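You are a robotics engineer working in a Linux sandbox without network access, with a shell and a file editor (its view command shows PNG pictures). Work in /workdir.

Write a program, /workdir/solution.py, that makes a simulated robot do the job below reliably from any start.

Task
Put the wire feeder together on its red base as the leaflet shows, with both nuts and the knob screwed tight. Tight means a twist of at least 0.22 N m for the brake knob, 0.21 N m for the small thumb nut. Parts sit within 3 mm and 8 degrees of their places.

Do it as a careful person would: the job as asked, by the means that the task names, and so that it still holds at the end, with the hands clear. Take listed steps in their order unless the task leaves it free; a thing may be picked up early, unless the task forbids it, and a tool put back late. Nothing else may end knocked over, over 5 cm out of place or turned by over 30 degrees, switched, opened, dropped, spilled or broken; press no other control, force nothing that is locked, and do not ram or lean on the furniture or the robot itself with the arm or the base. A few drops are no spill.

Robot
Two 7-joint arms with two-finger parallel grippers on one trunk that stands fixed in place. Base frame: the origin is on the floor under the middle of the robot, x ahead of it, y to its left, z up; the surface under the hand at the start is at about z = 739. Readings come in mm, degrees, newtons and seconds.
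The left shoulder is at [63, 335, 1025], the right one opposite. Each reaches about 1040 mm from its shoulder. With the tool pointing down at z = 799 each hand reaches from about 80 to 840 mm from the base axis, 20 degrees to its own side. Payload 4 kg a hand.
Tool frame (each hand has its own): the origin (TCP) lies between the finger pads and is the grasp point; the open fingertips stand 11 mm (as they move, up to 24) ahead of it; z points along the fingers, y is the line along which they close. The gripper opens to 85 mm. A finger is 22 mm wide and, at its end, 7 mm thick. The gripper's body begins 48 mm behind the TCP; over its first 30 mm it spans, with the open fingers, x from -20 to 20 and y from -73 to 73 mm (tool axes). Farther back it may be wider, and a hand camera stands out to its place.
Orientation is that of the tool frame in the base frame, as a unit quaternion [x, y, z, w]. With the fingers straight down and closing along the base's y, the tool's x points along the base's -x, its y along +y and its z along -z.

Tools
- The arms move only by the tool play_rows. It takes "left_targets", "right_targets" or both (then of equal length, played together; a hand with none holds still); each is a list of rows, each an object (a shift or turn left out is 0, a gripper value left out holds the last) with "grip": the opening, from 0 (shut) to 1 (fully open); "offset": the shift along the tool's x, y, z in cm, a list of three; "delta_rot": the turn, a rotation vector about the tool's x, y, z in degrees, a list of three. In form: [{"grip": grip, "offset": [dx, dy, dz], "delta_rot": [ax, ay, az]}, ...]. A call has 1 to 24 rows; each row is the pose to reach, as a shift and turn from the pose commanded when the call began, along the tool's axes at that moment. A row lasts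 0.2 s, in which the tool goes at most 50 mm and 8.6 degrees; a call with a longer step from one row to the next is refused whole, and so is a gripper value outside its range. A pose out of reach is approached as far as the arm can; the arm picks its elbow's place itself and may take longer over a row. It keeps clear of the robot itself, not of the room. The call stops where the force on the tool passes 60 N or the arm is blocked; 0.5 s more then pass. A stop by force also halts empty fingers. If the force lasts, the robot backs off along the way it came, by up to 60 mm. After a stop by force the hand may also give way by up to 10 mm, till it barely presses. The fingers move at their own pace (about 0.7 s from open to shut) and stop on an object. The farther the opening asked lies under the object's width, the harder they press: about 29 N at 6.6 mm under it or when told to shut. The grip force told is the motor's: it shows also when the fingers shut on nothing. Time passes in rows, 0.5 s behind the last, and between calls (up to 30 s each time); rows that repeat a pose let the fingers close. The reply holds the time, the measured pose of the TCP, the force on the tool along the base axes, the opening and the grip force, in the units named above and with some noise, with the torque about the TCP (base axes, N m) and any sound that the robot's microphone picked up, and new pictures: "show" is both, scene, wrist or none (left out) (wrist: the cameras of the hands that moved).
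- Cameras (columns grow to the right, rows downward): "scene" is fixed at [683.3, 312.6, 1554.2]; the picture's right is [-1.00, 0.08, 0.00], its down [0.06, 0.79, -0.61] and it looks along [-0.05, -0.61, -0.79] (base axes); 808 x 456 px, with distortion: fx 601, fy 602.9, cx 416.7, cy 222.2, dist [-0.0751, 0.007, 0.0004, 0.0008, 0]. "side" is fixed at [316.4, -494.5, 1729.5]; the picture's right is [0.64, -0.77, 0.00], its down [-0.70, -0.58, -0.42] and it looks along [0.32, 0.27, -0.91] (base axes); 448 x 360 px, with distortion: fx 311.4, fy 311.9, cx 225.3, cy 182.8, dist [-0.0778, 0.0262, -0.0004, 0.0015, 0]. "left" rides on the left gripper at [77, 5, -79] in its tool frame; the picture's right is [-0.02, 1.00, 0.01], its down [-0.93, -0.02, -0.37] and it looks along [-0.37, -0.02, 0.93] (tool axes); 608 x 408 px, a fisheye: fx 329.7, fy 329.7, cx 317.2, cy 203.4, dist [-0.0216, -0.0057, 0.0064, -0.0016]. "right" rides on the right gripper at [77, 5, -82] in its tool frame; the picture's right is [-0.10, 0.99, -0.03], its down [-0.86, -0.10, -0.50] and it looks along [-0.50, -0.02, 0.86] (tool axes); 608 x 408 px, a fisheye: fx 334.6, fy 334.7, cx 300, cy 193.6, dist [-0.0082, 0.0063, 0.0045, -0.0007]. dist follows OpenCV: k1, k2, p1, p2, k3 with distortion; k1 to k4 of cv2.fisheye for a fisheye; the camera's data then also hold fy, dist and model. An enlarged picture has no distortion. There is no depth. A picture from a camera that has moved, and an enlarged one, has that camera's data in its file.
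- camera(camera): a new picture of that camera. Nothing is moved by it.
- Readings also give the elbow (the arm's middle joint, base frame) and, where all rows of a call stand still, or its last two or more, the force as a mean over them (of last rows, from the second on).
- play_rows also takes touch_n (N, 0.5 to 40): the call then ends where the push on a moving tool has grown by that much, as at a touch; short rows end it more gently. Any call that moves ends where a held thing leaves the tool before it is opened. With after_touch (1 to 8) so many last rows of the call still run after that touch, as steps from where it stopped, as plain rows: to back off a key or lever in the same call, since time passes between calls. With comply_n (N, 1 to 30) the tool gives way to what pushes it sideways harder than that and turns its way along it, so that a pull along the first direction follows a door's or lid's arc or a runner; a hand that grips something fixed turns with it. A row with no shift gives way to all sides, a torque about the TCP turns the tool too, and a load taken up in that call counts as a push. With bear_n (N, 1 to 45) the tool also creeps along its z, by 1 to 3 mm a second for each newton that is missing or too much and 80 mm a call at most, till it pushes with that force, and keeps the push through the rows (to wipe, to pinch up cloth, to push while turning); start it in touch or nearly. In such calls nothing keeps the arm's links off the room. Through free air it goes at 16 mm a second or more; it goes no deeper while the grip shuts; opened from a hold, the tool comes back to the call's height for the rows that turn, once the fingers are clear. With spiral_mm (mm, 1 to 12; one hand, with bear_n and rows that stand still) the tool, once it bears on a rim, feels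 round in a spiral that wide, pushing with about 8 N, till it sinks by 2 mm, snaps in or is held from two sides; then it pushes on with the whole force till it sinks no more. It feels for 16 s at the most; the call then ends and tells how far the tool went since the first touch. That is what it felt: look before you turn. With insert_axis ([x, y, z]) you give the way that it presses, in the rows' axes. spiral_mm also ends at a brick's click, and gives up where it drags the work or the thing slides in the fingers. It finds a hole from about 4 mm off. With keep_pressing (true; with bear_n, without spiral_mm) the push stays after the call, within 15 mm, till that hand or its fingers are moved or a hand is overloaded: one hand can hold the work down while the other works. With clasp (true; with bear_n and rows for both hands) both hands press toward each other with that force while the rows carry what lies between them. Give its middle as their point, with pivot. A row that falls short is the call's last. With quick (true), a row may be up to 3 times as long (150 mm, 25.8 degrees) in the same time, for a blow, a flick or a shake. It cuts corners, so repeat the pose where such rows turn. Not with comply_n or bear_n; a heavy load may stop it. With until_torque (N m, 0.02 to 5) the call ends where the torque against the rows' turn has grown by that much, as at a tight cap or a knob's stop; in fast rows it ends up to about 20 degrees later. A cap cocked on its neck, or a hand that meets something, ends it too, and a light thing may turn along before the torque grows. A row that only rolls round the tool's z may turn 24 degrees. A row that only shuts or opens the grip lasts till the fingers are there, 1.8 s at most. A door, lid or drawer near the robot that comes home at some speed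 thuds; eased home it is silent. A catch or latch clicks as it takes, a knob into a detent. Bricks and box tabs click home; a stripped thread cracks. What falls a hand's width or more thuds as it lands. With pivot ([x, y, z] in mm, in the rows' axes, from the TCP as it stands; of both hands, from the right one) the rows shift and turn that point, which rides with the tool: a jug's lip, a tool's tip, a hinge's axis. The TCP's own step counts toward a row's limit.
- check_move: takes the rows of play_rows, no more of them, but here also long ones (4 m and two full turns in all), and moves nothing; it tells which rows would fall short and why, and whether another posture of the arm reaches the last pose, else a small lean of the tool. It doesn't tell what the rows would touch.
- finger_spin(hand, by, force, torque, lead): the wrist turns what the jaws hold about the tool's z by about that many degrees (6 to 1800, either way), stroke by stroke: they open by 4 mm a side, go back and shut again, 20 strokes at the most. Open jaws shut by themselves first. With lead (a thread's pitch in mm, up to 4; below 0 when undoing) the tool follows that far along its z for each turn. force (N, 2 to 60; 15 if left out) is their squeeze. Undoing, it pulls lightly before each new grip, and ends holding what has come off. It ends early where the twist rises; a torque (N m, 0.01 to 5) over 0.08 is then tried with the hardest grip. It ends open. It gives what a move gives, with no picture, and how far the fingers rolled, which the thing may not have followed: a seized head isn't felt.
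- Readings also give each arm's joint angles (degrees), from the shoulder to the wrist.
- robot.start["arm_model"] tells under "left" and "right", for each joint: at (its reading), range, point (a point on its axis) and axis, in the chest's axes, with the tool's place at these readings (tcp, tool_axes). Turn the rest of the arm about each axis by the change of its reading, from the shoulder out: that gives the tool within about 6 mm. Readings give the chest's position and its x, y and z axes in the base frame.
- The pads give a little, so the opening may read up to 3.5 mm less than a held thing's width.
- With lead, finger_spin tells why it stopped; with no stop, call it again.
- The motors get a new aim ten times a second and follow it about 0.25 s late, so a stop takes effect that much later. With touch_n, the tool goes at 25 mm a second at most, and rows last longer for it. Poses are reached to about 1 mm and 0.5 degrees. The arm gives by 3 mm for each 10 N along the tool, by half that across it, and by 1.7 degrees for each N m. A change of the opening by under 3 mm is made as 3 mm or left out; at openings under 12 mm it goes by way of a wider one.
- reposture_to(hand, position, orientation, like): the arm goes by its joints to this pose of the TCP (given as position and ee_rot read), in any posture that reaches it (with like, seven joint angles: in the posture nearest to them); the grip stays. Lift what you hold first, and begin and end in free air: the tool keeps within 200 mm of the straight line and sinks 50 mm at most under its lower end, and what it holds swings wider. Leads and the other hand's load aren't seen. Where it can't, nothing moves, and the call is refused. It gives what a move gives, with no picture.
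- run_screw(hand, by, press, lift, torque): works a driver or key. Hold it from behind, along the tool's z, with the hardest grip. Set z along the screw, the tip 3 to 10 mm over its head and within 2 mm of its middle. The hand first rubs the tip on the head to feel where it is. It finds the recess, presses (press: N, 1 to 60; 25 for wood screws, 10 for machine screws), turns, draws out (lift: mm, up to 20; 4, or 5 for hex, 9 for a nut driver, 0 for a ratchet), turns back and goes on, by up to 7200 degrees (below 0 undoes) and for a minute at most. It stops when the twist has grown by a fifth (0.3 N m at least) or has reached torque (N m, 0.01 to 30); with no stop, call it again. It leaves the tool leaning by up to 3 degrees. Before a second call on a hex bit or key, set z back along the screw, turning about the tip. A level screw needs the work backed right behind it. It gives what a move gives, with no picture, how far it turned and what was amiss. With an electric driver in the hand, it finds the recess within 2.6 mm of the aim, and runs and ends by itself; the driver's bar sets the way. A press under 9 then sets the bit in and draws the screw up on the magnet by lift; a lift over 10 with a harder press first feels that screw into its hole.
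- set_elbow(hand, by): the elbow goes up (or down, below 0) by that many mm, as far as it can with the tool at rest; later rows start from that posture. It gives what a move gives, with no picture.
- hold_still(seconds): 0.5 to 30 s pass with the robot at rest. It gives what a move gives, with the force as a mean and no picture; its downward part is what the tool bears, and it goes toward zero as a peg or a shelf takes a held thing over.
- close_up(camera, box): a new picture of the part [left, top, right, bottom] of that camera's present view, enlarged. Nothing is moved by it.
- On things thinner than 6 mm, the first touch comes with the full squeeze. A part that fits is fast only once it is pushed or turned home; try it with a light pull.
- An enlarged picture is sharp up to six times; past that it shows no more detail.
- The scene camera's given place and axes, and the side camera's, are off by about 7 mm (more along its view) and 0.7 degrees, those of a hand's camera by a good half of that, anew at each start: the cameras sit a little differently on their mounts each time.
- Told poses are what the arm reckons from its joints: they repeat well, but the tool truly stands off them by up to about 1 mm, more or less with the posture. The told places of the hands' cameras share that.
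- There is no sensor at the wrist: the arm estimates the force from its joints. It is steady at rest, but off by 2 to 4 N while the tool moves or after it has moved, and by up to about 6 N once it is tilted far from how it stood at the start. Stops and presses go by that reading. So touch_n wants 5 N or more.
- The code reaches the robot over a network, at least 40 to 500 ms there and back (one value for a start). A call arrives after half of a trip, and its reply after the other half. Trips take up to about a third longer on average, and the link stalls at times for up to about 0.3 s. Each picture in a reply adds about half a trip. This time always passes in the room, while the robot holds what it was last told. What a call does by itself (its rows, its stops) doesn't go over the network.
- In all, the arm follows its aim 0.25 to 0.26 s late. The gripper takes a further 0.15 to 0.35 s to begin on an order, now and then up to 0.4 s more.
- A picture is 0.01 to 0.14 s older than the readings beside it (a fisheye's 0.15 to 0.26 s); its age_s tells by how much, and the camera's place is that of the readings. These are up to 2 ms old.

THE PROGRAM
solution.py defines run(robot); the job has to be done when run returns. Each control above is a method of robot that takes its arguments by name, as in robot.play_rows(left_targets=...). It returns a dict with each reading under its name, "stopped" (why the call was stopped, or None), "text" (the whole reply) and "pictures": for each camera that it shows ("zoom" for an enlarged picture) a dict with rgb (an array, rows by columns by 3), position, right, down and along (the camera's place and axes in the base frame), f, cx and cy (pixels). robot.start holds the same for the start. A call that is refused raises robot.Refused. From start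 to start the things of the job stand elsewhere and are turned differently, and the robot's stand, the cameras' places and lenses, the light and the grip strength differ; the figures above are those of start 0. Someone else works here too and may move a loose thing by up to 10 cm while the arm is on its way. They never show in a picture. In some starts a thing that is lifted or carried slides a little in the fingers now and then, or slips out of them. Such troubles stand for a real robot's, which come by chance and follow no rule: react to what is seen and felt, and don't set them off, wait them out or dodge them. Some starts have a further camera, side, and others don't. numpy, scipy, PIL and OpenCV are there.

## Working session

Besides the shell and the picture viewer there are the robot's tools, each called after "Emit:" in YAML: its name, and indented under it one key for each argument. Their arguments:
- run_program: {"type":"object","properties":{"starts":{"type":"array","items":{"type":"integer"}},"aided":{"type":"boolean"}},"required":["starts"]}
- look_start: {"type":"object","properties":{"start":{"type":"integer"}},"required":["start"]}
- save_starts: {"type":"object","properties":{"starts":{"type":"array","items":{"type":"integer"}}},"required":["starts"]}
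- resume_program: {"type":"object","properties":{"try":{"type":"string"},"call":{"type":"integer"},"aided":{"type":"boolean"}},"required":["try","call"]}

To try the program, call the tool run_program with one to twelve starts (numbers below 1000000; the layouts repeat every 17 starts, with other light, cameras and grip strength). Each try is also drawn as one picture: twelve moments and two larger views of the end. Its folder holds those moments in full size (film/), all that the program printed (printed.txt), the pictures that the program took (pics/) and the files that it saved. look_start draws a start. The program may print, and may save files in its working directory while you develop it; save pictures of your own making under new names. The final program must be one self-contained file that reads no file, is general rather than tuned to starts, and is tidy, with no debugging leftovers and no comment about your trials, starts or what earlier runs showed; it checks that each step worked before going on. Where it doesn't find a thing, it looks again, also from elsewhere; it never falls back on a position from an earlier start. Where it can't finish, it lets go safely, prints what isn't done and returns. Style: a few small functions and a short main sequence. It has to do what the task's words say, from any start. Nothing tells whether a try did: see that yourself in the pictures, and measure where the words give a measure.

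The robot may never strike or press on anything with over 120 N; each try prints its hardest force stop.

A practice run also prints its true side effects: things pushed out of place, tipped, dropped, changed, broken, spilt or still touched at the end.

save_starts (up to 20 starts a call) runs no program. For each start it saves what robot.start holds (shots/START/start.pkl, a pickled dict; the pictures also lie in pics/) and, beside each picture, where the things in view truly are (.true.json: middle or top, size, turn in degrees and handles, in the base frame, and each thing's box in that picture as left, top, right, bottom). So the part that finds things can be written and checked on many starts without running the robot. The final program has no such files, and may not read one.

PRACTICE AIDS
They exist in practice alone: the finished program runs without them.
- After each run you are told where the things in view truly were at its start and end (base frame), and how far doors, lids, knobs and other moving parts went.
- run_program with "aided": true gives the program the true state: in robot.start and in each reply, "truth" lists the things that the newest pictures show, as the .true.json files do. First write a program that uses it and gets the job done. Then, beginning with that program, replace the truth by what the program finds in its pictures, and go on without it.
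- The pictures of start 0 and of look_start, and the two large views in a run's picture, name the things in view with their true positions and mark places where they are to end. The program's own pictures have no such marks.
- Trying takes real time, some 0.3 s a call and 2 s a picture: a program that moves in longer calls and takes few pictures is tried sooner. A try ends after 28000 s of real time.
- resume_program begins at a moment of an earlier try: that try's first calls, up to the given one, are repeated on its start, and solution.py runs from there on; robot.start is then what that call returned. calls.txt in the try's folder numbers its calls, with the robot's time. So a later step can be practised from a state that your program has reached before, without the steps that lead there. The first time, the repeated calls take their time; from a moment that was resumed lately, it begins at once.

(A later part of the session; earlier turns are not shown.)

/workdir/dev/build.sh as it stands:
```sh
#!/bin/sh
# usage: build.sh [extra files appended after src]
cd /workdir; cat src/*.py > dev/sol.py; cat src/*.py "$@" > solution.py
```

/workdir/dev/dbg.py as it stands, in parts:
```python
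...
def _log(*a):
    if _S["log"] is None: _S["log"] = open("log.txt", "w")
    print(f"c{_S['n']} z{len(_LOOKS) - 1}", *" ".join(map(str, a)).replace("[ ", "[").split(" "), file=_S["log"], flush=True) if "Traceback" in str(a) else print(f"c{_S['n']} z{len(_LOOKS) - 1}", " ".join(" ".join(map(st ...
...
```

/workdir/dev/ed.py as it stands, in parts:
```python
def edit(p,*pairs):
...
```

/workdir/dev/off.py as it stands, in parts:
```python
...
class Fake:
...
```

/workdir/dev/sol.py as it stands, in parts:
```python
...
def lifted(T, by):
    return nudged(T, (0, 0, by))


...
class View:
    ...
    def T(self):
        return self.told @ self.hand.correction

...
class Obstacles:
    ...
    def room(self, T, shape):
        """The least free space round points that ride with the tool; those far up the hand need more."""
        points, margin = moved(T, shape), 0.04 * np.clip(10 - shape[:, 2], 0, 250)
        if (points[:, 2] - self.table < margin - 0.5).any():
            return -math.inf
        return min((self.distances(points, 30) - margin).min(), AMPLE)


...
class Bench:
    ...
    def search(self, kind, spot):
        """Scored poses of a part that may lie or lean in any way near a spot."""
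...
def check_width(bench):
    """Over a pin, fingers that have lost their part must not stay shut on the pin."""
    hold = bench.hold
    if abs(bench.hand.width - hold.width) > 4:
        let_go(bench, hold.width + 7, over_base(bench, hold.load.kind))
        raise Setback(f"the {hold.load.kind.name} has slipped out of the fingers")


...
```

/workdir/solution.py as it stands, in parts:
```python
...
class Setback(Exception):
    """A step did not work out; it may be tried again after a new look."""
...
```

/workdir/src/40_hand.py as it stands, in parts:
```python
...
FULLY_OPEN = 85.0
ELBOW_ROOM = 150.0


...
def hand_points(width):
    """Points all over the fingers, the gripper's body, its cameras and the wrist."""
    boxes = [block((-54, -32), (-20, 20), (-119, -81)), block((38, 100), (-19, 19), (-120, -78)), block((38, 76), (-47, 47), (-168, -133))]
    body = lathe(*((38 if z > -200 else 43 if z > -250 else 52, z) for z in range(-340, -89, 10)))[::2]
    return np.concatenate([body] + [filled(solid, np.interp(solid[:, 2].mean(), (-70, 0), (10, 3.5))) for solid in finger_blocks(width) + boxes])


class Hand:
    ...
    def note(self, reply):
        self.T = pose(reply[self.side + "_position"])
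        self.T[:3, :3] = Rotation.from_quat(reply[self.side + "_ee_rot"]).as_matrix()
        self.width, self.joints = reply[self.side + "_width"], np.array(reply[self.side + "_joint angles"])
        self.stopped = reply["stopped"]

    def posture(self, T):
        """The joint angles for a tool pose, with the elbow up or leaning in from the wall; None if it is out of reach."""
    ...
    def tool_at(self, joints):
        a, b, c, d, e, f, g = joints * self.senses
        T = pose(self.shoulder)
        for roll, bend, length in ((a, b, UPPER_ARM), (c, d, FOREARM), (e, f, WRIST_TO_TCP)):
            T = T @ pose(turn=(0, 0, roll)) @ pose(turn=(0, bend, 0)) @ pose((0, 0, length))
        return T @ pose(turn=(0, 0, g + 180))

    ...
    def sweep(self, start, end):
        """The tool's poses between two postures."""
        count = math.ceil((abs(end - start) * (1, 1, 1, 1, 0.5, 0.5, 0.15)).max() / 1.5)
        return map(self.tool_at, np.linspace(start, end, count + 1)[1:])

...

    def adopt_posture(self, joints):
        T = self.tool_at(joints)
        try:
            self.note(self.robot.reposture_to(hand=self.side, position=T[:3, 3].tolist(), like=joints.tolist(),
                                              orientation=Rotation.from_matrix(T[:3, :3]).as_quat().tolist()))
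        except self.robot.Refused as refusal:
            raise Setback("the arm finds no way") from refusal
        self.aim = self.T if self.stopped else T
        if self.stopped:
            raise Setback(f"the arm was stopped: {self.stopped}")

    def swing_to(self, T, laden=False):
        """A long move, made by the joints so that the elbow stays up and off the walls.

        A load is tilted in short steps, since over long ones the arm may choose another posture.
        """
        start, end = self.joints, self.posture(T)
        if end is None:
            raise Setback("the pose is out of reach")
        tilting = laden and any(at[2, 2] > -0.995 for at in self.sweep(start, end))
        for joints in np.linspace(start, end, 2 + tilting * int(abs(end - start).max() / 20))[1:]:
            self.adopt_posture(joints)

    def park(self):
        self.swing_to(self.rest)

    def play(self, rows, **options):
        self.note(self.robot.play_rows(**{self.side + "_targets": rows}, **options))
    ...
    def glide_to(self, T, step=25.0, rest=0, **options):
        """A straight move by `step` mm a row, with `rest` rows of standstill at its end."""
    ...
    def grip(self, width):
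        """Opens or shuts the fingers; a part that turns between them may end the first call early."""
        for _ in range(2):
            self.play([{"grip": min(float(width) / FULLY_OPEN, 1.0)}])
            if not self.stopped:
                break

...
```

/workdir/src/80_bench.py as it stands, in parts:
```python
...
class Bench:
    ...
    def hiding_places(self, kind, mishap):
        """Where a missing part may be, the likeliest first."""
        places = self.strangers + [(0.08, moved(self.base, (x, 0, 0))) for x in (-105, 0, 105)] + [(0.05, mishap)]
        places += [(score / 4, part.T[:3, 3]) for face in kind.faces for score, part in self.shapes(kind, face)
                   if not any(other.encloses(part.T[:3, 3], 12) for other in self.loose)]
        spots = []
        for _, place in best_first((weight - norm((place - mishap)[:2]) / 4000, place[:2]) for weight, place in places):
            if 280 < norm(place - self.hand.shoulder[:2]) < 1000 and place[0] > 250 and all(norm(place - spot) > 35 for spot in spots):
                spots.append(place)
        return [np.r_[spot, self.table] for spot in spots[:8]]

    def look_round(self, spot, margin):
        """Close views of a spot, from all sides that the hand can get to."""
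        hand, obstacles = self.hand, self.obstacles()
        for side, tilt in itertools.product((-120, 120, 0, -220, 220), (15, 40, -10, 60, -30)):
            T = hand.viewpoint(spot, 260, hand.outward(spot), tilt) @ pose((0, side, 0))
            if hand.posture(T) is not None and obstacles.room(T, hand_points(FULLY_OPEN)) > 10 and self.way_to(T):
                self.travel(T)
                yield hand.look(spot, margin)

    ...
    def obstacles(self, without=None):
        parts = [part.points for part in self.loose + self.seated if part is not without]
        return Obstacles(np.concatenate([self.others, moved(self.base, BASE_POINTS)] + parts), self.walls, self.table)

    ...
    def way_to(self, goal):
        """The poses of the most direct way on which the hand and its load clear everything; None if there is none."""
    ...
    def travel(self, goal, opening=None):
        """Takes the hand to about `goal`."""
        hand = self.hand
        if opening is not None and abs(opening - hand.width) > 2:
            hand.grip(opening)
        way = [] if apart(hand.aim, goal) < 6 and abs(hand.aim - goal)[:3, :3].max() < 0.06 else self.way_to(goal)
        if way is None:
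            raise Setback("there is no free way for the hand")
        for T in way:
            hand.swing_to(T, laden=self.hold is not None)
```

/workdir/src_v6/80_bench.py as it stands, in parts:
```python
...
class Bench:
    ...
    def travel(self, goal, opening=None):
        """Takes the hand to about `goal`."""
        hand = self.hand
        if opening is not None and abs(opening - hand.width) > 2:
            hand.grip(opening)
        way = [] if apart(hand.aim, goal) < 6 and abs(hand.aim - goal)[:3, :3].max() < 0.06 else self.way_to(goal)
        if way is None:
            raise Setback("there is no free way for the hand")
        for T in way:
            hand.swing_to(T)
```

Emit:
run_program:
  starts: [133,130]

```text
start 133: the program ran to its end; ended at 1850 s after 1066 calls; force stops 0; side effects: none; picture: runs/057_start133/film.png
truly, at the start (base frame, mm): feeder base middle [622.0, -200.0, 774.0], turned -92.0 degrees; cork brake ring middle [792.0, -69.0, 742.0], turned -101.0 degrees; feed spool middle [761.0, 22.0, 752.0], turned 112.0 degrees; wide pressure ring middle [535.0, -269.0, 742.0], turned -52.0 degrees; brass bush middle [585.0, -369.0, 742.0], turned 124.0 degrees; grooved roller middle [867.0, 93.0, 743.0], turned -135.0 degrees; brass bush middle [418.0, -378.0, 742.0], turned -125.0 degrees; grooved roller middle [644.0, -426.0, 743.0], turned 44.0 degrees; brass bush middle [640.0, -469.0, 742.0], turned -134.0 degrees; grooved roller middle [559.0, 86.0, 743.0], turned -121.0 degrees; brass bush middle [456.0, -362.0, 742.0], turned -59.0 degrees; grooved roller middle [505.0, -81.0, 743.0], turned -22.0 degrees; brass bush middle [436.0, 22.0, 742.0], turned 51.0 degrees; grooved roller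 middle [881.0, -475.0, 743.0], turned 136.0 degrees; wire guide middle [516.0, 12.0, 755.0], turned 112.0 degrees; wire guide middle [737.0, -391.0, 755.0], turned -9.0 degrees
truly, at the end (base frame, mm): feeder base middle [621.0, -200.0, 774.0], turned -92.0 degrees; cork brake ring middle [625.0, -101.0, 752.0], turned -98.0 degrees; feed spool middle [625.0, -101.0, 772.0], turned 121.0 degrees; wide pressure ring middle [625.0, -102.0, 792.0], turned 31.0 degrees; brass bush middle [608.0, -259.0, 752.0], turned -124.0 degrees; grooved roller middle [631.0, -280.0, 764.0], turned 165.0 degrees; brass bush middle [634.0, -197.0, 752.0], turned -106.0 degrees; grooved roller middle [609.0, -217.0, 764.0], turned 127.0 degrees; brass bush middle [631.0, -280.0, 752.0], turned -55.0 degrees; grooved roller middle [632.0, -239.0, 764.0], turned 94.0 degrees; brass bush middle [609.0, -217.0, 752.0], turned 11.0 degrees; grooved roller middle [634.0, -197.0, 764.0], turned -37.0 degrees; brass bush middle [632.0, -239.0, 752.0], turned 20.0 degrees; grooved roller middle [608.0, -259.0, 764.0], turned -172.0 degrees; wire guide middle [623.0, -151.0, 765.0], turned 88.0 degrees; wire guide middle [617.0, -325.0, 765.0], turned 88.0 degrees
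Setback: the brass bush is not where it was seen.
The feeder is put together and tight.
fitted 19 calls 1066 time 1850.2 elbow 121

start 130: the program ran to its end; ended at 1881 s after 1054 calls; force stops 0; side effects: none; picture: runs/057_start130/film.png
truly, at the start (base frame, mm): feeder base middle [595.0, -152.0, 769.0], turned -97.0 degrees; cork brake ring middle [731.0, -130.0, 736.0], turned -93.0 degrees; feed spool middle [512.0, 157.0, 747.0], turned 9.0 degrees; wide pressure ring middle [421.0, -22.0, 736.0], turned -124.0 degrees; brass bush middle [500.0, -282.0, 737.0], turned 24.0 degrees; grooved roller middle [774.0, -474.0, 738.0], turned 5.0 degrees; brass bush middle [434.0, -178.0, 737.0], turned 44.0 degrees; grooved roller middle [753.0, -306.0, 738.0], turned 87.0 degrees; brass bush middle [447.0, -327.0, 737.0], turned -178.0 degrees; grooved roller middle [750.0, -82.0, 738.0], turned 69.0 degrees; brass bush middle [803.0, -509.0, 737.0], turned -36.0 degrees; grooved roller middle [829.0, 90.0, 738.0], turned 104.0 degrees; brass bush middle [627.0, -477.0, 737.0], turned -88.0 degrees; grooved roller middle [721.0, -387.0, 738.0], turned -114.0 degrees; wire guide middle [770.0, 82.0, 749.0], turned 29.0 degrees; wire guide middle [449.0, -89.0, 749.0], turned 180.0 degrees
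truly, at the end (base frame, mm): feeder base middle [594.0, -151.0, 769.0], turned -97.0 degrees; cork brake ring middle [607.0, -54.0, 747.0], turned -86.0 degrees; feed spool middle [607.0, -55.0, 767.0], turned -1.0 degrees; wide pressure ring middle [606.0, -55.0, 787.0], turned -83.0 degrees; brass bush middle [601.0, -191.0, 747.0], turned 27.0 degrees; grooved roller middle [600.0, -192.0, 759.0], turned 113.0 degrees; brass bush middle [580.0, -168.0, 747.0], turned 77.0 degrees; grooved roller middle [580.0, -168.0, 759.0], turned 5.0 degrees; brass bush middle [606.0, -150.0, 747.0], turned -157.0 degrees; grooved roller middle [574.0, -208.0, 759.0], turned 84.0 degrees; brass bush middle [595.0, -232.0, 747.0], turned -13.0 degrees; grooved roller middle [595.0, -232.0, 759.0], turned 38.0 degrees; brass bush middle [575.0, -208.0, 747.0], turned -51.0 degrees; grooved roller middle [606.0, -150.0, 759.0], turned -84.0 degrees; wire guide middle [578.0, -275.0, 760.0], turned 83.0 degrees; wire guide middle [600.0, -104.0, 760.0], turned -98.0 degrees
The feeder is put together and tight.
fitted 19 calls 1054 time 1881.4 elbow 142
```

```bash
cd /workdir && python3 dev/lg.py '057*' | cut -c1-150 | head -40; cat > dev/strokes.py <<'EOF'
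import re,glob,sys,numpy as np
for f in sorted(glob.glob('/workdir/runs/'+sys.argv[1]+'/log.txt')):
    cur=[];pat='';out=[]
    for l in open(f):
        if ' stroke ' in l:
            m=re.search(r'xy \[(\S+) (\S+)\] z ([\d.]+) F \[(.*?)\]',l); cur.append([float(m.group(i)) for i in (1,2,3)]+[np.linalg.norm(eval(m.group(4)))]); pat+='.'
        elif 'torque grew' in l: pat+='T'
        elif 'screwed' in l: grip=l.split()[-1]
        elif 'height' in l and cur:
            c=np.array(cur)
            if len(c)>5: out.append(f"xy {abs(c[:,:2]).max():.1f} dz {np.ptp(c[1:,2]):.1f} F {c[:,3].max():.0f} n{len(c)} {pat[24:].replace('T.','T')} h {l.split()[3]}")
            cur=[];pat=''
    print(f.split('/')[-2],grip,' | '.join(out))
EOF
python3 dev/strokes.py '057*'; grep -h "grip_on_pin" runs/057_start130/log.txt | sed -n '1,6p' | cut -c1-150
```

```text
== 057_start130
   c1 z-1 OTHER posture [-23.1 2. 13. 94.6 -0.5 83.3 0.8] [-35.13 2.42 0. 94.12 0. 83.46 -0.]
  BUSH c99 z26 stop: row 24: TOUCH [581.2 -168.7 768.2] [-1.4 0.8 0.9] w 14.4
  ROLLER c260 z58 put_on: over seat 1.09
  GUIDE c363 z77 height 0.28 sup [0.43] True
  GUIDE c400 z83 height -0.89 sup [0.38] True
  COVER c413 z86 load d [-0. 0.22 -1.5] [0. -0. -0.] sup [0.99 0.98 0.82] w 1.0 None
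  COVER c415 z86 put_on: over seat 1.52
  NUT c579 z91 screwed True calls 22 grip 19.8
  NUT c761 z97 screwed True calls 22 grip 20.0
  KNOB c1046 z118 screwed True calls 17 grip 19.8
  KNOB c1054 z120 END cpu 56 fitted 19
== 057_start133
  BUSH c87 z24 SETBACK the brass bush is not where it was seen [0.03 0.01] [0.02 0.05]
  GUIDE c382 z88 stop: row 15: TOUCH [622.8 -151.5 791.] [-0.7 -0.8 0.1] w 12.4
  GUIDE c383 z88 stop: row 6: TOUCH [622.9 -151.4 791.] [-0.9 -0.7 0.3] w 12.4
  GUIDE c389 z90 load d [0. -0. 2.38] [0. -0. -0.] sup [0.99] w -0.1 None
  GUIDE c391 z90 stop: row 5: TOUCH [621.2 -150.5 800.9] [-0.5 -0.4 0.2] w 12.4
  GUIDE c392 z90 stop: row 10: SANK [622.2 -150.8 790.4] [0.8 -1. -0.5] w 12.4
  GUIDE c420 z97 height -0.02 sup [0.37] True
  COVER c436 z100 put_on: over seat 1.25
  NUT c606 z106 screwed True calls 22 grip 30.7
  NUT c763 z111 screwed True calls 17 grip 31.0
  RING c800 z117 stop: row 24: TOUCH [624.4 -100.5 815.1] [-1.9 -1. 1.] w 45.1
  RING c801 z117 stop: row 5: TOUCH [624.5 -100.6 814.8] [-2. -0.9 0.7] w 45.1
  RING c802 z117 stop: row 10: SANK [625.1 -101.2 770.5] [-0.4 -0.5 0.3] w 45.1
  SPOOL c838 z123 load d [-0. -0.16 3.41] [0. -0. 0.] sup [0.97 0.99] w -1.7 None
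  RING c888 z130 height 2.35 sup [0.73 0.56] True
  KNOB c1058 z133 screwed True calls 17 grip 30.8
  KNOB c1066 z135 END cpu 71 fitted 19
057_start130 19.8 xy 1.1 dz 1.9 F 6 n29 TTT.TT h 0.08 | xy 2.1 dz 2.1 F 6 n29 TTTT.T h 0.79 | xy 0.9 dz 1.8 F 5 n31 ...TTTTT h 1.06
057_start133 30.8 xy 0.7 dz 2.3 F 5 n29 TT.TTT h 0.62 | xy 1.6 dz 2.6 F 6 n28 TTTTT h 1.33 | xy 1.2 dz 2.0 F 5 n31 ...TTTTT h 0.41
c441 z91 .glide grip_on_pin off [0.5 0.1 -0.4] rot [0.16 -0.01 -0.25] F [-0.5, 0.6, -1.0] q3 -9.7
c446 z91 .glide grip_on_pin off [0. -0.6 0.2] rot [-0.07 0.25 0.32] F [-1.4, 1.8, -0.3] q3 -19.6
c451 z91 .glide grip_on_pin off [-0.4 0.3 -0.1] rot [-0.24 0.1 0.24] F [0.4, 3.3, 1.1] q3 -9.2
c456 z91 .glide grip_on_pin off [0.4 0.5 0.4] rot [0.39 -0.27 0.08] F [0.5, 2.7, -0.4] q3 -18.9
c461 z91 .glide grip_on_pin off [-0.2 0.1 0.4] rot [0.18 0.31 -0.09] F [0.1, 1.8, -0.6] q3 -9.3
c466 z91 .glide grip_on_pin off [-0.2 -0.1 -0.4] rot [0.17 0.15 0.08] F [-0.1, 2.8, -1.1] q3 -18.7
```

```bash
cd /workdir && cp -r src src_v7; cat dev/slip.py; echo ------; cat dev/mess.py; echo -----; cat /tmp/cfg.py
```

```text
# ---- development only: lets parts go over their pins, to practise take_again
_lv = Hand.level_to; _slipped = set()
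def _level_to(h, z, **k):
    b = _S["bench"]; n = len(b.fitted)
    if k.get("step") == 1.2 and n not in _slipped and n not in (3, 4, 8, 9):
        _slipped.add(n); kind = b.hold.load.kind; mode = (n + int(b.base[0, 3] / 7)) % 3
        by = (0, -min(12, h.aim[2, 3] - z - 14) * (not kind.pitch), 12)[mode]
        _log("SLIP", kind.name, round(by))
        _lv(h, h.aim[2, 3] + by, step=1.21, rest=2, touch_n=7)
        h.grip(h.width + 8); h.grip(0)
        if abs(h.width - b.hold.width) < 4:
            h.grip(h.width + 8); _lv(h, h.aim[2, 3] + 22, step=5); h.grip(0)
        return
    return _lv(h, z, **k)
Hand.level_to = _level_to
------

# ---- development only: lays parts on other faces / lets them fall, to practise the recovery
_fit = fit_part; _messed = set(); _rng = None
class _Hold(Hold): landing_tilt = 0
def _turn(bench, part, want):
    for _ in range(2):
        ob = bench.obstacles(without=part); move = None
        for hold in holds(bench.hand, ob, part, Leeway((55, 48, -35, -42))):
            t = math.degrees(math.asin(hold.T[2, 0])); hold = _Hold(**hold.__dict__); hold.landing_tilt = tilt = t - math.copysign(90, t)
            if round((tool_pose((0, 0, 0), 0, tilt) @ hold.load.T)[2, 2]) == want:
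                placed = next(set_downs(bench, ob, hold), None)
                if placed: move = hold, placed; break
        if not move: return None
        bench.travel(lifted(hold.T, HOVER), hold.opening)
        if _ == 0: bench.inspect(part)
    take(bench, part, hold); set_down(bench, placed); return placed
def fit_part(bench, kind, place):
    global _rng
    _rng = _rng or np.random.default_rng(int(bench.base[0, 3] * 1000))
    parts = [p for p in bench.loose if p.kind is kind]
    if (kind, place) not in _messed and parts:
        _messed.add((kind, place)); part = min(parts, key=lambda p: norm(p.T[:3, 3] - bench.hand.shoulder))
        if _rng.random() < _P[LEAFLET.index(kind)]:
            how = _rng.choice([h for h in _HOW if h in ("base", "toss") or (h == "side" and len(kind.faces) > 1) or (h == "over" and (kind.collar or not kind.holes))] or [None])
            if how: _log("MESS", how, kind.name)
            if how in ("base", "toss"):
                seat = pose((*place, kind.seat + kind.half[2])); fetch(bench, part, seat)
                if how == "base":
                    xy = _rng.uniform((-130, -60), (130, 60)); _log("MESS at", xy)
                    T = lifted(bench.hold.tool(bench.base @ seating(bench, bench.hold, seat)), over_base(bench, kind))
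                    bench.travel(nudged(T, bench.base[:3, :2] @ (xy - place)))
                else: bench.hand.glide_to(lifted(bench.hand.aim, 25) @ pose(turn=(*_rng.uniform(-15, 15, 2), 0)))
                bench.hand.grip(85); bench.hold = None; raise Setback("mess")
            elif how:
                part = _turn(bench, part, 0)
                if part and how == "over": _turn(bench, part, -1)
                raise Setback("mess")
    return _fit(bench, kind, place)
-----
_P = [0.25, 0.2, 0.4, 1, 0.5, 0.6, 0.5, 0.6, 0.7]; _HOW = ["base", "toss", "over"]
```

```bash
cd /workdir && cat >> dev/slip.py <<'EOF'
_gp = grip_on_pin; _count = {}
def grip_on_pin(bench, hold, T):
    n = len(bench.fitted); _count[n] = _count.get(n, 0) + 1
    if (n, _count[n]) in ((14, 9), (18, 29)):
        _log("LOST GRIP"); bench.hand.glide_to(lifted(T, 14), step=4); bench.hand.grip(0); check_width(bench)
    _gp(bench, hold, T)
EOF
sed -i 's/n not in (3, 4, 8, 9)/n not in (2, 3, 4, 7, 8, 9, 14, 18)/' dev/slip.py
echo '_P = [0.1, 0.1, 0.5, 0, 0.6, 0, 0.5, 0, 1]; _HOW = ["side", "over"]' > /tmp/cfg.py; dev/build.sh dev/dbg.py dev/slip.py dev/mess.py /tmp/cfg.py
```

```text
(no output)
```

Emit:
run_program:
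  starts: [106,114]
  aided: true

```text
start 106: the program ran to its end; ended at 3299 s after 1977 calls; force stops 0; side effects: none; picture: runs/058_start106/film.png
truly, at the start (base frame, mm): feeder base middle [583.0, -213.0, 775.0], turned -86.0 degrees; cork brake ring middle [764.0, -63.0, 743.0], turned -76.0 degrees; feed spool middle [471.0, -150.0, 754.0], turned 105.0 degrees; wide pressure ring middle [550.0, -463.0, 743.0], turned 41.0 degrees; brass bush middle [740.0, -8.0, 744.0], turned -7.0 degrees; grooved roller middle [644.0, -499.0, 745.0], turned -29.0 degrees; brass bush middle [750.0, -624.0, 744.0], turned 50.0 degrees; grooved roller middle [684.0, -195.0, 745.0], turned 170.0 degrees; brass bush middle [630.0, -21.0, 744.0], turned -92.0 degrees; grooved roller middle [593.0, -500.0, 745.0], turned 91.0 degrees; brass bush middle [626.0, -457.0, 744.0], turned -116.0 degrees; grooved roller middle [557.0, 22.0, 745.0], turned -14.0 degrees; brass bush middle [388.0, -380.0, 744.0], turned 170.0 degrees; grooved roller middle [539.0, -409.0, 745.0], turned 167.0 degrees; wire guide middle [779.0, -22.0, 756.0], turned 71.0 degrees; wire guide middle [692.0, -42.0, 756.0], turned -26.0 degrees
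truly, at the end (base frame, mm): feeder base middle [582.0, -213.0, 775.0], turned -86.0 degrees; cork brake ring middle [576.0, -117.0, 753.0], turned -66.0 degrees; feed spool middle [575.0, -117.0, 773.0], turned 107.0 degrees; wide pressure ring middle [576.0, -117.0, 793.0], turned 138.0 degrees; brass bush middle [600.0, -290.0, 754.0], turned -6.0 degrees; grooved roller middle [597.0, -250.0, 765.0], turned -84.0 degrees; brass bush middle [575.0, -271.0, 754.0], turned 125.0 degrees; grooved roller middle [600.0, -290.0, 765.0], turned 129.0 degrees; brass bush middle [597.0, -249.0, 754.0], turned -120.0 degrees; grooved roller middle [572.0, -231.0, 765.0], turned 171.0 degrees; brass bush middle [572.0, -231.0, 754.0], turned -75.0 degrees; grooved roller middle [575.0, -271.0, 765.0], turned 26.0 degrees; brass bush middle [594.0, -209.0, 754.0], turned 142.0 degrees; grooved roller middle [594.0, -209.0, 765.0], turned -123.0 degrees; wire guide middle [591.0, -335.0, 766.0], turned -86.0 degrees; wire guide middle [580.0, -165.0, 766.0], turned -86.0 degrees
Setback: the arm was stopped: stopped (right hand): the held thing left the tool; the commanded pose is now the measured one.
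Setback: mess.
Setback: the arm finds no way.
Setback: the arm finds no way.
Setback: mess.
The feeder is put together and tight.
fitted 19 calls 1975 time 3298.5 elbow 151

start 114: the program ran to its end; ended at 3778 s after 2137 calls; force stops 0; side effects: none; picture: runs/058_start114/film.png
truly, at the start (base frame, mm): feeder base middle [621.0, -289.0, 779.0], turned -107.0 degrees; cork brake ring middle [514.0, -336.0, 749.0], turned -32.0 degrees; feed spool middle [756.0, -158.0, 759.0], turned -20.0 degrees; wide pressure ring middle [527.0, -87.0, 749.0], turned 65.0 degrees; brass bush middle [476.0, -474.0, 749.0], turned 149.0 degrees; grooved roller middle [695.0, -565.0, 750.0], turned -90.0 degrees; brass bush middle [792.0, -631.0, 749.0], turned -127.0 degrees; grooved roller middle [670.0, -661.0, 750.0], turned 156.0 degrees; brass bush middle [716.0, -257.0, 749.0], turned 94.0 degrees; grooved roller middle [473.0, -378.0, 750.0], turned -118.0 degrees; brass bush middle [738.0, -13.0, 749.0], turned -6.0 degrees; grooved roller middle [652.0, -11.0, 750.0], turned 84.0 degrees; brass bush middle [452.0, -322.0, 749.0], turned -121.0 degrees; grooved roller middle [565.0, -622.0, 750.0], turned 96.0 degrees; wire guide middle [847.0, -142.0, 760.0], turned -88.0 degrees; wire guide middle [728.0, -347.0, 760.0], turned 157.0 degrees
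truly, at the end (base frame, mm): feeder base middle [620.0, -286.0, 779.0], turned -107.0 degrees; cork brake ring middle [647.0, -200.0, 758.0], turned -3.0 degrees; feed spool middle [646.0, -201.0, 776.0], turned -2.0 degrees; wide pressure ring middle [647.0, -200.0, 795.0], turned 100.0 degrees; brass bush middle [605.0, -299.0, 759.0], turned 43.0 degrees; grooved roller middle [594.0, -335.0, 769.0], turned -9.0 degrees; brass bush middle [609.0, -359.0, 759.0], turned -128.0 degrees; grooved roller middle [609.0, -359.0, 769.0], turned 152.0 degrees; grooved roller middle [605.0, -298.0, 769.0], turned -39.0 degrees; brass bush middle [594.0, -335.0, 759.0], turned -19.0 degrees; grooved roller middle [620.0, -323.0, 769.0], turned 143.0 degrees; brass bush middle [631.0, -287.0, 759.0], turned -126.0 degrees; grooved roller middle [631.0, -287.0, 769.0], turned 60.0 degrees; wire guide middle [586.0, -396.0, 770.0], turned 73.0 degrees; wire guide middle [633.0, -244.0, 770.0], turned 73.0 degrees; roller cover middle [606.0, -318.0, 779.0], turned -107.0 degrees
Setback: mess.
Setback: the arm was stopped: stopped (right hand): the held thing left the tool; the commanded pose is now the measured one.
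Setback: mess.
Setback: mess.
Setback: the wire guide has slipped out of the fingers.
Setback: mess.
Setback: the thumb nut is not in the fingers.
Setback: the thumb nut is not in the fingers.
Setback: mess.
The feeder is put together and tight.
fitted 19 calls 2137 time 3778.0 elbow 139
```

```bash
cd /workdir; for s in 106 114; do echo == $s; grep -E "REFUSED|OTHER|SETBACK|TAKE AGAIN False|LOST|ELBOW|MESS" runs/058_start$s/log.txt | sed 's/reposture_to it found no way there; nothing moved//' | cut -c1-190; grep -c "TAKE AGAIN True" runs/058_start$s/log.txt; done; python3 dev/strokes.py '058*'
```

```text
== 106
c94 z22 SETBACK the brass bush has slipped out of the fingers [0.92 0.34 0.37 0.74 0.98 0.98 0.98 0.98 0.98 0.98] [0.99 0.97]
c128 z29 SETBACK the brass bush has slipped out of the fingers [0.93 0.85 0.68 0.82 0.98 0.98 0.98 0.98 0.98] [0.98 0.95]
c260 z54 SETBACK the roller has slipped out of the fingers [0.92 0.24 0.31 0.78 0.95 0.95 0.93 0.98] [1. 0.97]
c294 z61 SETBACK the roller has slipped out of the fingers [0.98 0.96 0.94 0.79 0.86 0.46 0.98] [0.98 0.9]
c398 z83 SETBACK the wire guide has slipped out of the fingers [0.92 0.6 0.53 0.86 0.86 0.98 0.86 0.98] [0.99]
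c450 z91 SETBACK the wire guide has slipped out of the fingers [0.66 0.46 0.63 0.97] [0.99]
c484 z98 SETBACK the cover has slipped out of the fingers [0.99 0.82] [0.98 0.87 0.82]
c534 z106 SETBACK the thumb nut has slipped out of the fingers [0.99 0.42 0.98] [0.88 0.91]
c695 z113 SETBACK the arm was stopped: stopped (right hand): the held thing left the tool; the commanded pose is now the measured one [0.67 0.38 0.01 0.47] [0.48 0.12 0.1 0.15]
c695 z113 TAKE AGAIN False
c842 z136 LOST GRIP
c846 z136 SETBACK the thumb nut has slipped out of the fingers [0.98 0.65 0.7] [1. 0.91]
c1034 z146 SETBACK the cork ring has slipped out of the fingers [0.97 0.16] [0.99 0.97]
c1049 z150 MESS side spool
c1064 z151 OTHER posture [29.4 40.8 -0.9 106.6 41.5 -0.2 -35.2] [30.12 40.88 0. 106.76 59.03 -0.72 -53.19]
c1071 z151 SETBACK mess [0.84 0.83] [0.27 0.05]
c1194 z191 REFUSED  [85.4, 30.6, -1.1, 92.3, 6.6, 42.6, -19.4] [81.62 60.54 0. 28.71 -1.84 100.58 -10.64] [141.88 292.64 931.05]
c1194 z191 SETBACK the arm finds no way [0.16 0.14] [0.22 0.5 0.7]
c1272 z216 REFUSED  [83.7, 30.0, -0.8, 93.4, 6.2, 42.3, -19.0] [79.85 59.03 0. 31.97 -1.84 98.83 -10.67] [159.95 284.32 931.05]
c1272 z216 SETBACK the arm finds no way [0.44 0.46] [0.46]
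c1479 z274 SETBACK the spool has slipped out of the fingers [0.98 0.45] [0.97 0.96]
c1517 z281 SETBACK the pressure ring has slipped out of the fingers [0.99] [0.99 0.9]
c1546 z285 MESS over brake knob
c1564 z286 OTHER posture [-13.6 33.4 1.7 119.1 4.6 1.5 -62.9] [-14.83 33.45 0.15 118.84 20.73 1.95 -78.77]
c1577 z286 SETBACK mess [0.27 0.38 0.01 0.34] [0.26 0.41 0.01 0.34]
c1810 z309 LOST GRIP
c1814 z309 SETBACK the brake knob has slipped out of the fingers [0.99] [0.97 0.99]
13
== 114
c1 z-1 OTHER posture [-25.5 2.3 10.4 94.4 -0.3 83.6 0.8] [-35.13 2.42 0. 94.12 0. 83.46 -0.]
c80 z21 SETBACK the brass bush has slipped out of the fingers [0.94 0.09 0.22 0.92 0.92 0.98 0.98 0.98 0.98 0.98] [0.98 0.97]
c95 z25 MESS side brass bush
c116 z26 SETBACK mess [0.64] [0.16 0.65]
c180 z43 SETBACK the brass bush has slipped out of the fingers [0.94 0.84 0.56 0.94 0.98 0.98 0.98 0.98 0.98] [0.98 0.93]
c269 z60 SETBACK the arm was stopped: stopped (right hand): the held thing left the tool; the commanded pose is now the measured one [0.53] [0.58]
c354 z81 MESS side roller
c380 z82 SETBACK mess [0.2 0.84] [0.39 0.26]
c444 z99 SETBACK the roller has slipped out of the fingers [0.93 0.06 0.22 0.86 0.94 0.94 0.98] [0.98 0.99]
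c479 z106 SETBACK the roller has slipped out of the fingers [0.92 0.16 0.33 0.98 0.9 0.98 0.98 0.98] [0.97 0.99]
c551 z121 OTHER posture [-17.4 41.1 -0.2 106.5 33.6 -0.4 -37.5] [-17.44 41.16 -0.28 106.8 14.25 -0.88 -18.17]
c577 z126 MESS over wire guide
c596 z127 SETBACK mess [0.71] [0.3]
c671 z147 OTHER posture [-13.8 39.9 -0.3 106.2 -32.3 0.3 30.9] [-12.88 39.96 0.67 106.14 -47.73 0.51 45.85]
c701 z150 SETBACK the wire guide has slipped out of the fingers [0.94 0.69 0.25 0.95 0.66] [0.99]
c707 z152 TAKE AGAIN False
c823 z178 MESS over wire guide
c862 z180 SETBACK mess [1.] [0.12]
c983 z200 SETBACK the wire guide has slipped out of the fingers [0.83 0.28 0.54 0.9 0.9 0.98 0.98] [0.99]
c1019 z207 SETBACK the cover has slipped out of the fingers [0.94 0.63] [0.97 0.98 0.7]
c1034 z211 MESS side thumb nut
c1043 z212 SETBACK the thumb nut is not in the fingers [0.25 0.5 0.18 0.44] [0.44 0.14 0.06 0.46]
c1107 z229 SETBACK the thumb nut has slipped out of the fingers [0.99 0.74 0.86] [0.93 0.83]
c1261 z237 MESS side thumb nut
c1271 z238 SETBACK the thumb nut is not in the fingers [0.7 0.5 0.01 0.48] [0.69 0.5 0.01 0.48]
c1429 z257 LOST GRIP
c1433 z257 SETBACK the thumb nut has slipped out of the fingers [1. 0.81] [0.85 0.88]
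c1604 z266 SETBACK the cork ring has slipped out of the fingers [0.98 0.21] [1. 0.97]
c1641 z273 SETBACK the spool has slipped out of the fingers [0.99 0.12] [0.98 0.99]
c1679 z280 SETBACK the pressure ring has slipped out of the fingers [0.99] [0.98 0.94]
c1708 z284 MESS side brake knob
c1733 z285 SETBACK mess [0.63 0.64 0.01 0.02] [0.62 0.67 0.01 0.02]
c1964 z308 LOST GRIP
c1968 z308 SETBACK the brake knob has slipped out of the fingers [0.99] [0.99 0.81]
12
058_start106 30.7 xy 0.9 dz 1.8 F 6 n28 TTTTT h 0.68 | xy 1.1 dz 1.2 F 8 n9  h 3.25 | xy 2.0 dz 2.7 F 8 n28 TTTTT h 0.63 | xy 1.8 dz 2.1 F 7 n29 ...TT h 0.52 | xy 1.5 dz 2.7 F 7 n31 ...TTTTT h 0.53
058_start114 28.0 xy 1.2 dz 2.0 F 6 n28 TTTTT h 0.65 | xy 1.1 dz 0.9 F 6 n9  h 4.89 | xy 2.2 dz 2.9 F 6 n28 TTTTT h 0.86 | xy 1.0 dz 1.9 F 4 n29 ...TT h 0.75 | xy 2.1 dz 1.4 F 5 n32 ...TTTT.T h 0.81
```

```bash
cd /workdir && python3 - <<'EOF'
import sys; sys.path.insert(0,'dev')
from ed import edit
edit('src/80_bench.py',('''            if hand.posture(T) is not None and obstacles.room(T, hand_points(FULLY_OPEN)) > 10 and self.way_to(T):
''','''            in_reach = T[0, 3] > TRUNK_ROOM and hand.posture(T) is not None
            if in_reach and obstacles.room(T, hand_points(FULLY_OPEN)) > 10 and self.way_to(T):
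'''),('place[0] > 250 and','place[0] > TRUNK_ROOM and'))
edit('src/40_hand.py',('ELBOW_ROOM = 150.0\n','ELBOW_ROOM, TRUNK_ROOM = 150.0, 250.0\n'))
EOF
cat > /tmp/drop.py <<'EOF'
import re,glob,collections
S=collections.defaultdict(lambda:[0,0]); ex=[]
for f in sorted(glob.glob('/workdir/runs/0[345]*/log.txt')):
    kind=None; cur=None
    for l in open(f):
        w=l.split(' ',2)[-1]
        if re.match(r'[A-Z ]+ \(',w): kind=w.split(' (')[0].lower()
        elif w.startswith('MESS') and 'at' not in w.split(): kind=' '.join(w.split()[2:]); cur=None
        elif w.startswith('take tilt'):
            t=int(w.split()[2]); cur=(kind,'tilt' if abs(t)>=20 else 'down'); S[cur][0]+=1; line=l
        elif w.startswith(('put_on','SLIP','MESS')) or 'let_go' in w: cur=None
        elif cur and 'SETBACK' in w and ('left the tool' in w or 'not in the fingers' in w):
            S[cur][1]+=1
            if cur[1]=='tilt' and kind!='cover': ex.append((f.split('/')[-2],kind,' '.join(line.split()[:7]),l.split()[0]))
            cur=None
for k in sorted(S,key=str): print(k,S[k])
for e in ex: print(*e)
EOF
python3 /tmp/drop.py
```

```text
Traceback (most recent call last):
  File "/tmp/drop.py", line 10, in <module>
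    t=int(w.split()[2]); cur=(kind,'tilt' if abs(t)>=20 else 'down'); S[cur][0]+=1; line=l
ValueError: invalid literal for int() with base 10: '0.0'
```

```bash
cd /workdir && sed -i 's/t=int(w.split()\[2\])/t=float(w.split()[2])/' /tmp/drop.py && python3 /tmp/drop.py
```

```text
('brake knob', 'down') [66, 0]
('brake knob', 'tilt') [23, 0]
('brass bush', 'down') [379, 9]
('brass bush', 'tilt') [51, 2]
('cork ring', 'down') [60, 0]
('cork ring', 'tilt') [16, 0]
('cover', 'down') [81, 7]
('cover', 'tilt') [12, 1]
('pressure ring', 'down') [56, 2]
('pressure ring', 'tilt') [7, 0]
('roller', 'down') [321, 4]
('roller', 'tilt') [53, 0]
('spool', 'down') [58, 0]
('spool', 'tilt') [22, 0]
('thumb nut', 'down') [131, 7]
('thumb nut', 'tilt') [41, 7]
('wire guide', 'down') [132, 0]
('wire guide', 'tilt') [59, 0]
035_start31 thumb nut c1444 z364 take tilt -34 bank -10 c1454
035_start42 thumb nut c1658 z446 take tilt 42 bank 7 c1661
048_start114 brass bush c171 z41 take tilt 20 bank 0 c176
048_start114 thumb nut c763 z181 take tilt -35 bank 0 c768
048_start114 thumb nut c1061 z222 take tilt -35 bank 0 c1066
051_start133 thumb nut c444 z100 take tilt -20 bank 0 c449
058_start114 brass bush c264 z60 take tilt 20 bank 0 c269
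058_start114 thumb nut c1038 z212 take tilt -35 bank 0 c1043
058_start114 thumb nut c1266 z238 take tilt 48 bank 0 c1271
```

```bash
cd /workdir && python3 - <<'EOF'
import sys; sys.path.insert(0,'dev')
from ed import edit
edit('src/40_hand.py',(('    def adopt_posture(self, joints):','    def park(self):'),'''    def adopt_posture(self, joints):
        T = self.tool_at(joints)
        self.note(self.robot.reposture_to(hand=self.side, position=T[:3, 3].tolist(), like=joints.tolist(),
                                          orientation=Rotation.from_matrix(T[:3, :3]).as_quat().tolist()))
        self.aim = self.T if self.stopped else T
        if self.stopped:
            raise Setback(f"the arm was stopped: {self.stopped}")

    def swing_to(self, T):
        """A long move, made by the joints so that the elbow stays up and off the walls.

        A load is tilted in short steps, since over long ones the arm may choose another posture.
        """
        start, end = self.joints, self.posture(T)
        if end is None:
            raise Setback("the pose is out of reach")
        if not self.laden or all(at[2, 2] < -0.995 for at in self.sweep(start, end)):
            with contextlib.suppress(self.robot.Refused):
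                self.adopt_posture(end)
                return
        try:
            for joints in np.linspace(start, end, 2 + int(abs(end - start).max() / 20))[1:]:
                self.adopt_posture(joints)
        except self.robot.Refused as refusal:
            raise Setback("the arm finds no way") from refusal

'''),('''        self.stopped = reply["stopped"]
''','''        self.stopped, self.laden = reply["stopped"], reply[self.side + "_gripper_force"] > 5 and self.width > 4
'''))
edit('src/80_bench.py',('hand.swing_to(T, laden=self.hold is not None)','hand.swing_to(T)'))
EOF
dev/build.sh && python3 -c "
import ast;ast.parse(open('solution.py').read())
import sys; sys.path.insert(0,'dev')
from off import *
h=Hand(Fake(0),'right'); print(h.laden)
T=h.rest; print(abs(h.tool_at(h.posture(T))-T).max())
" && md5sum solution.py && grep -c "_log\|pickle\|open(" solution.py; rm -rf src_v7; cp -r src src_v7
```

```text
False
1.7053025658242404e-13
083a643c6b813384908c150281bbc303  solution.py
0
```

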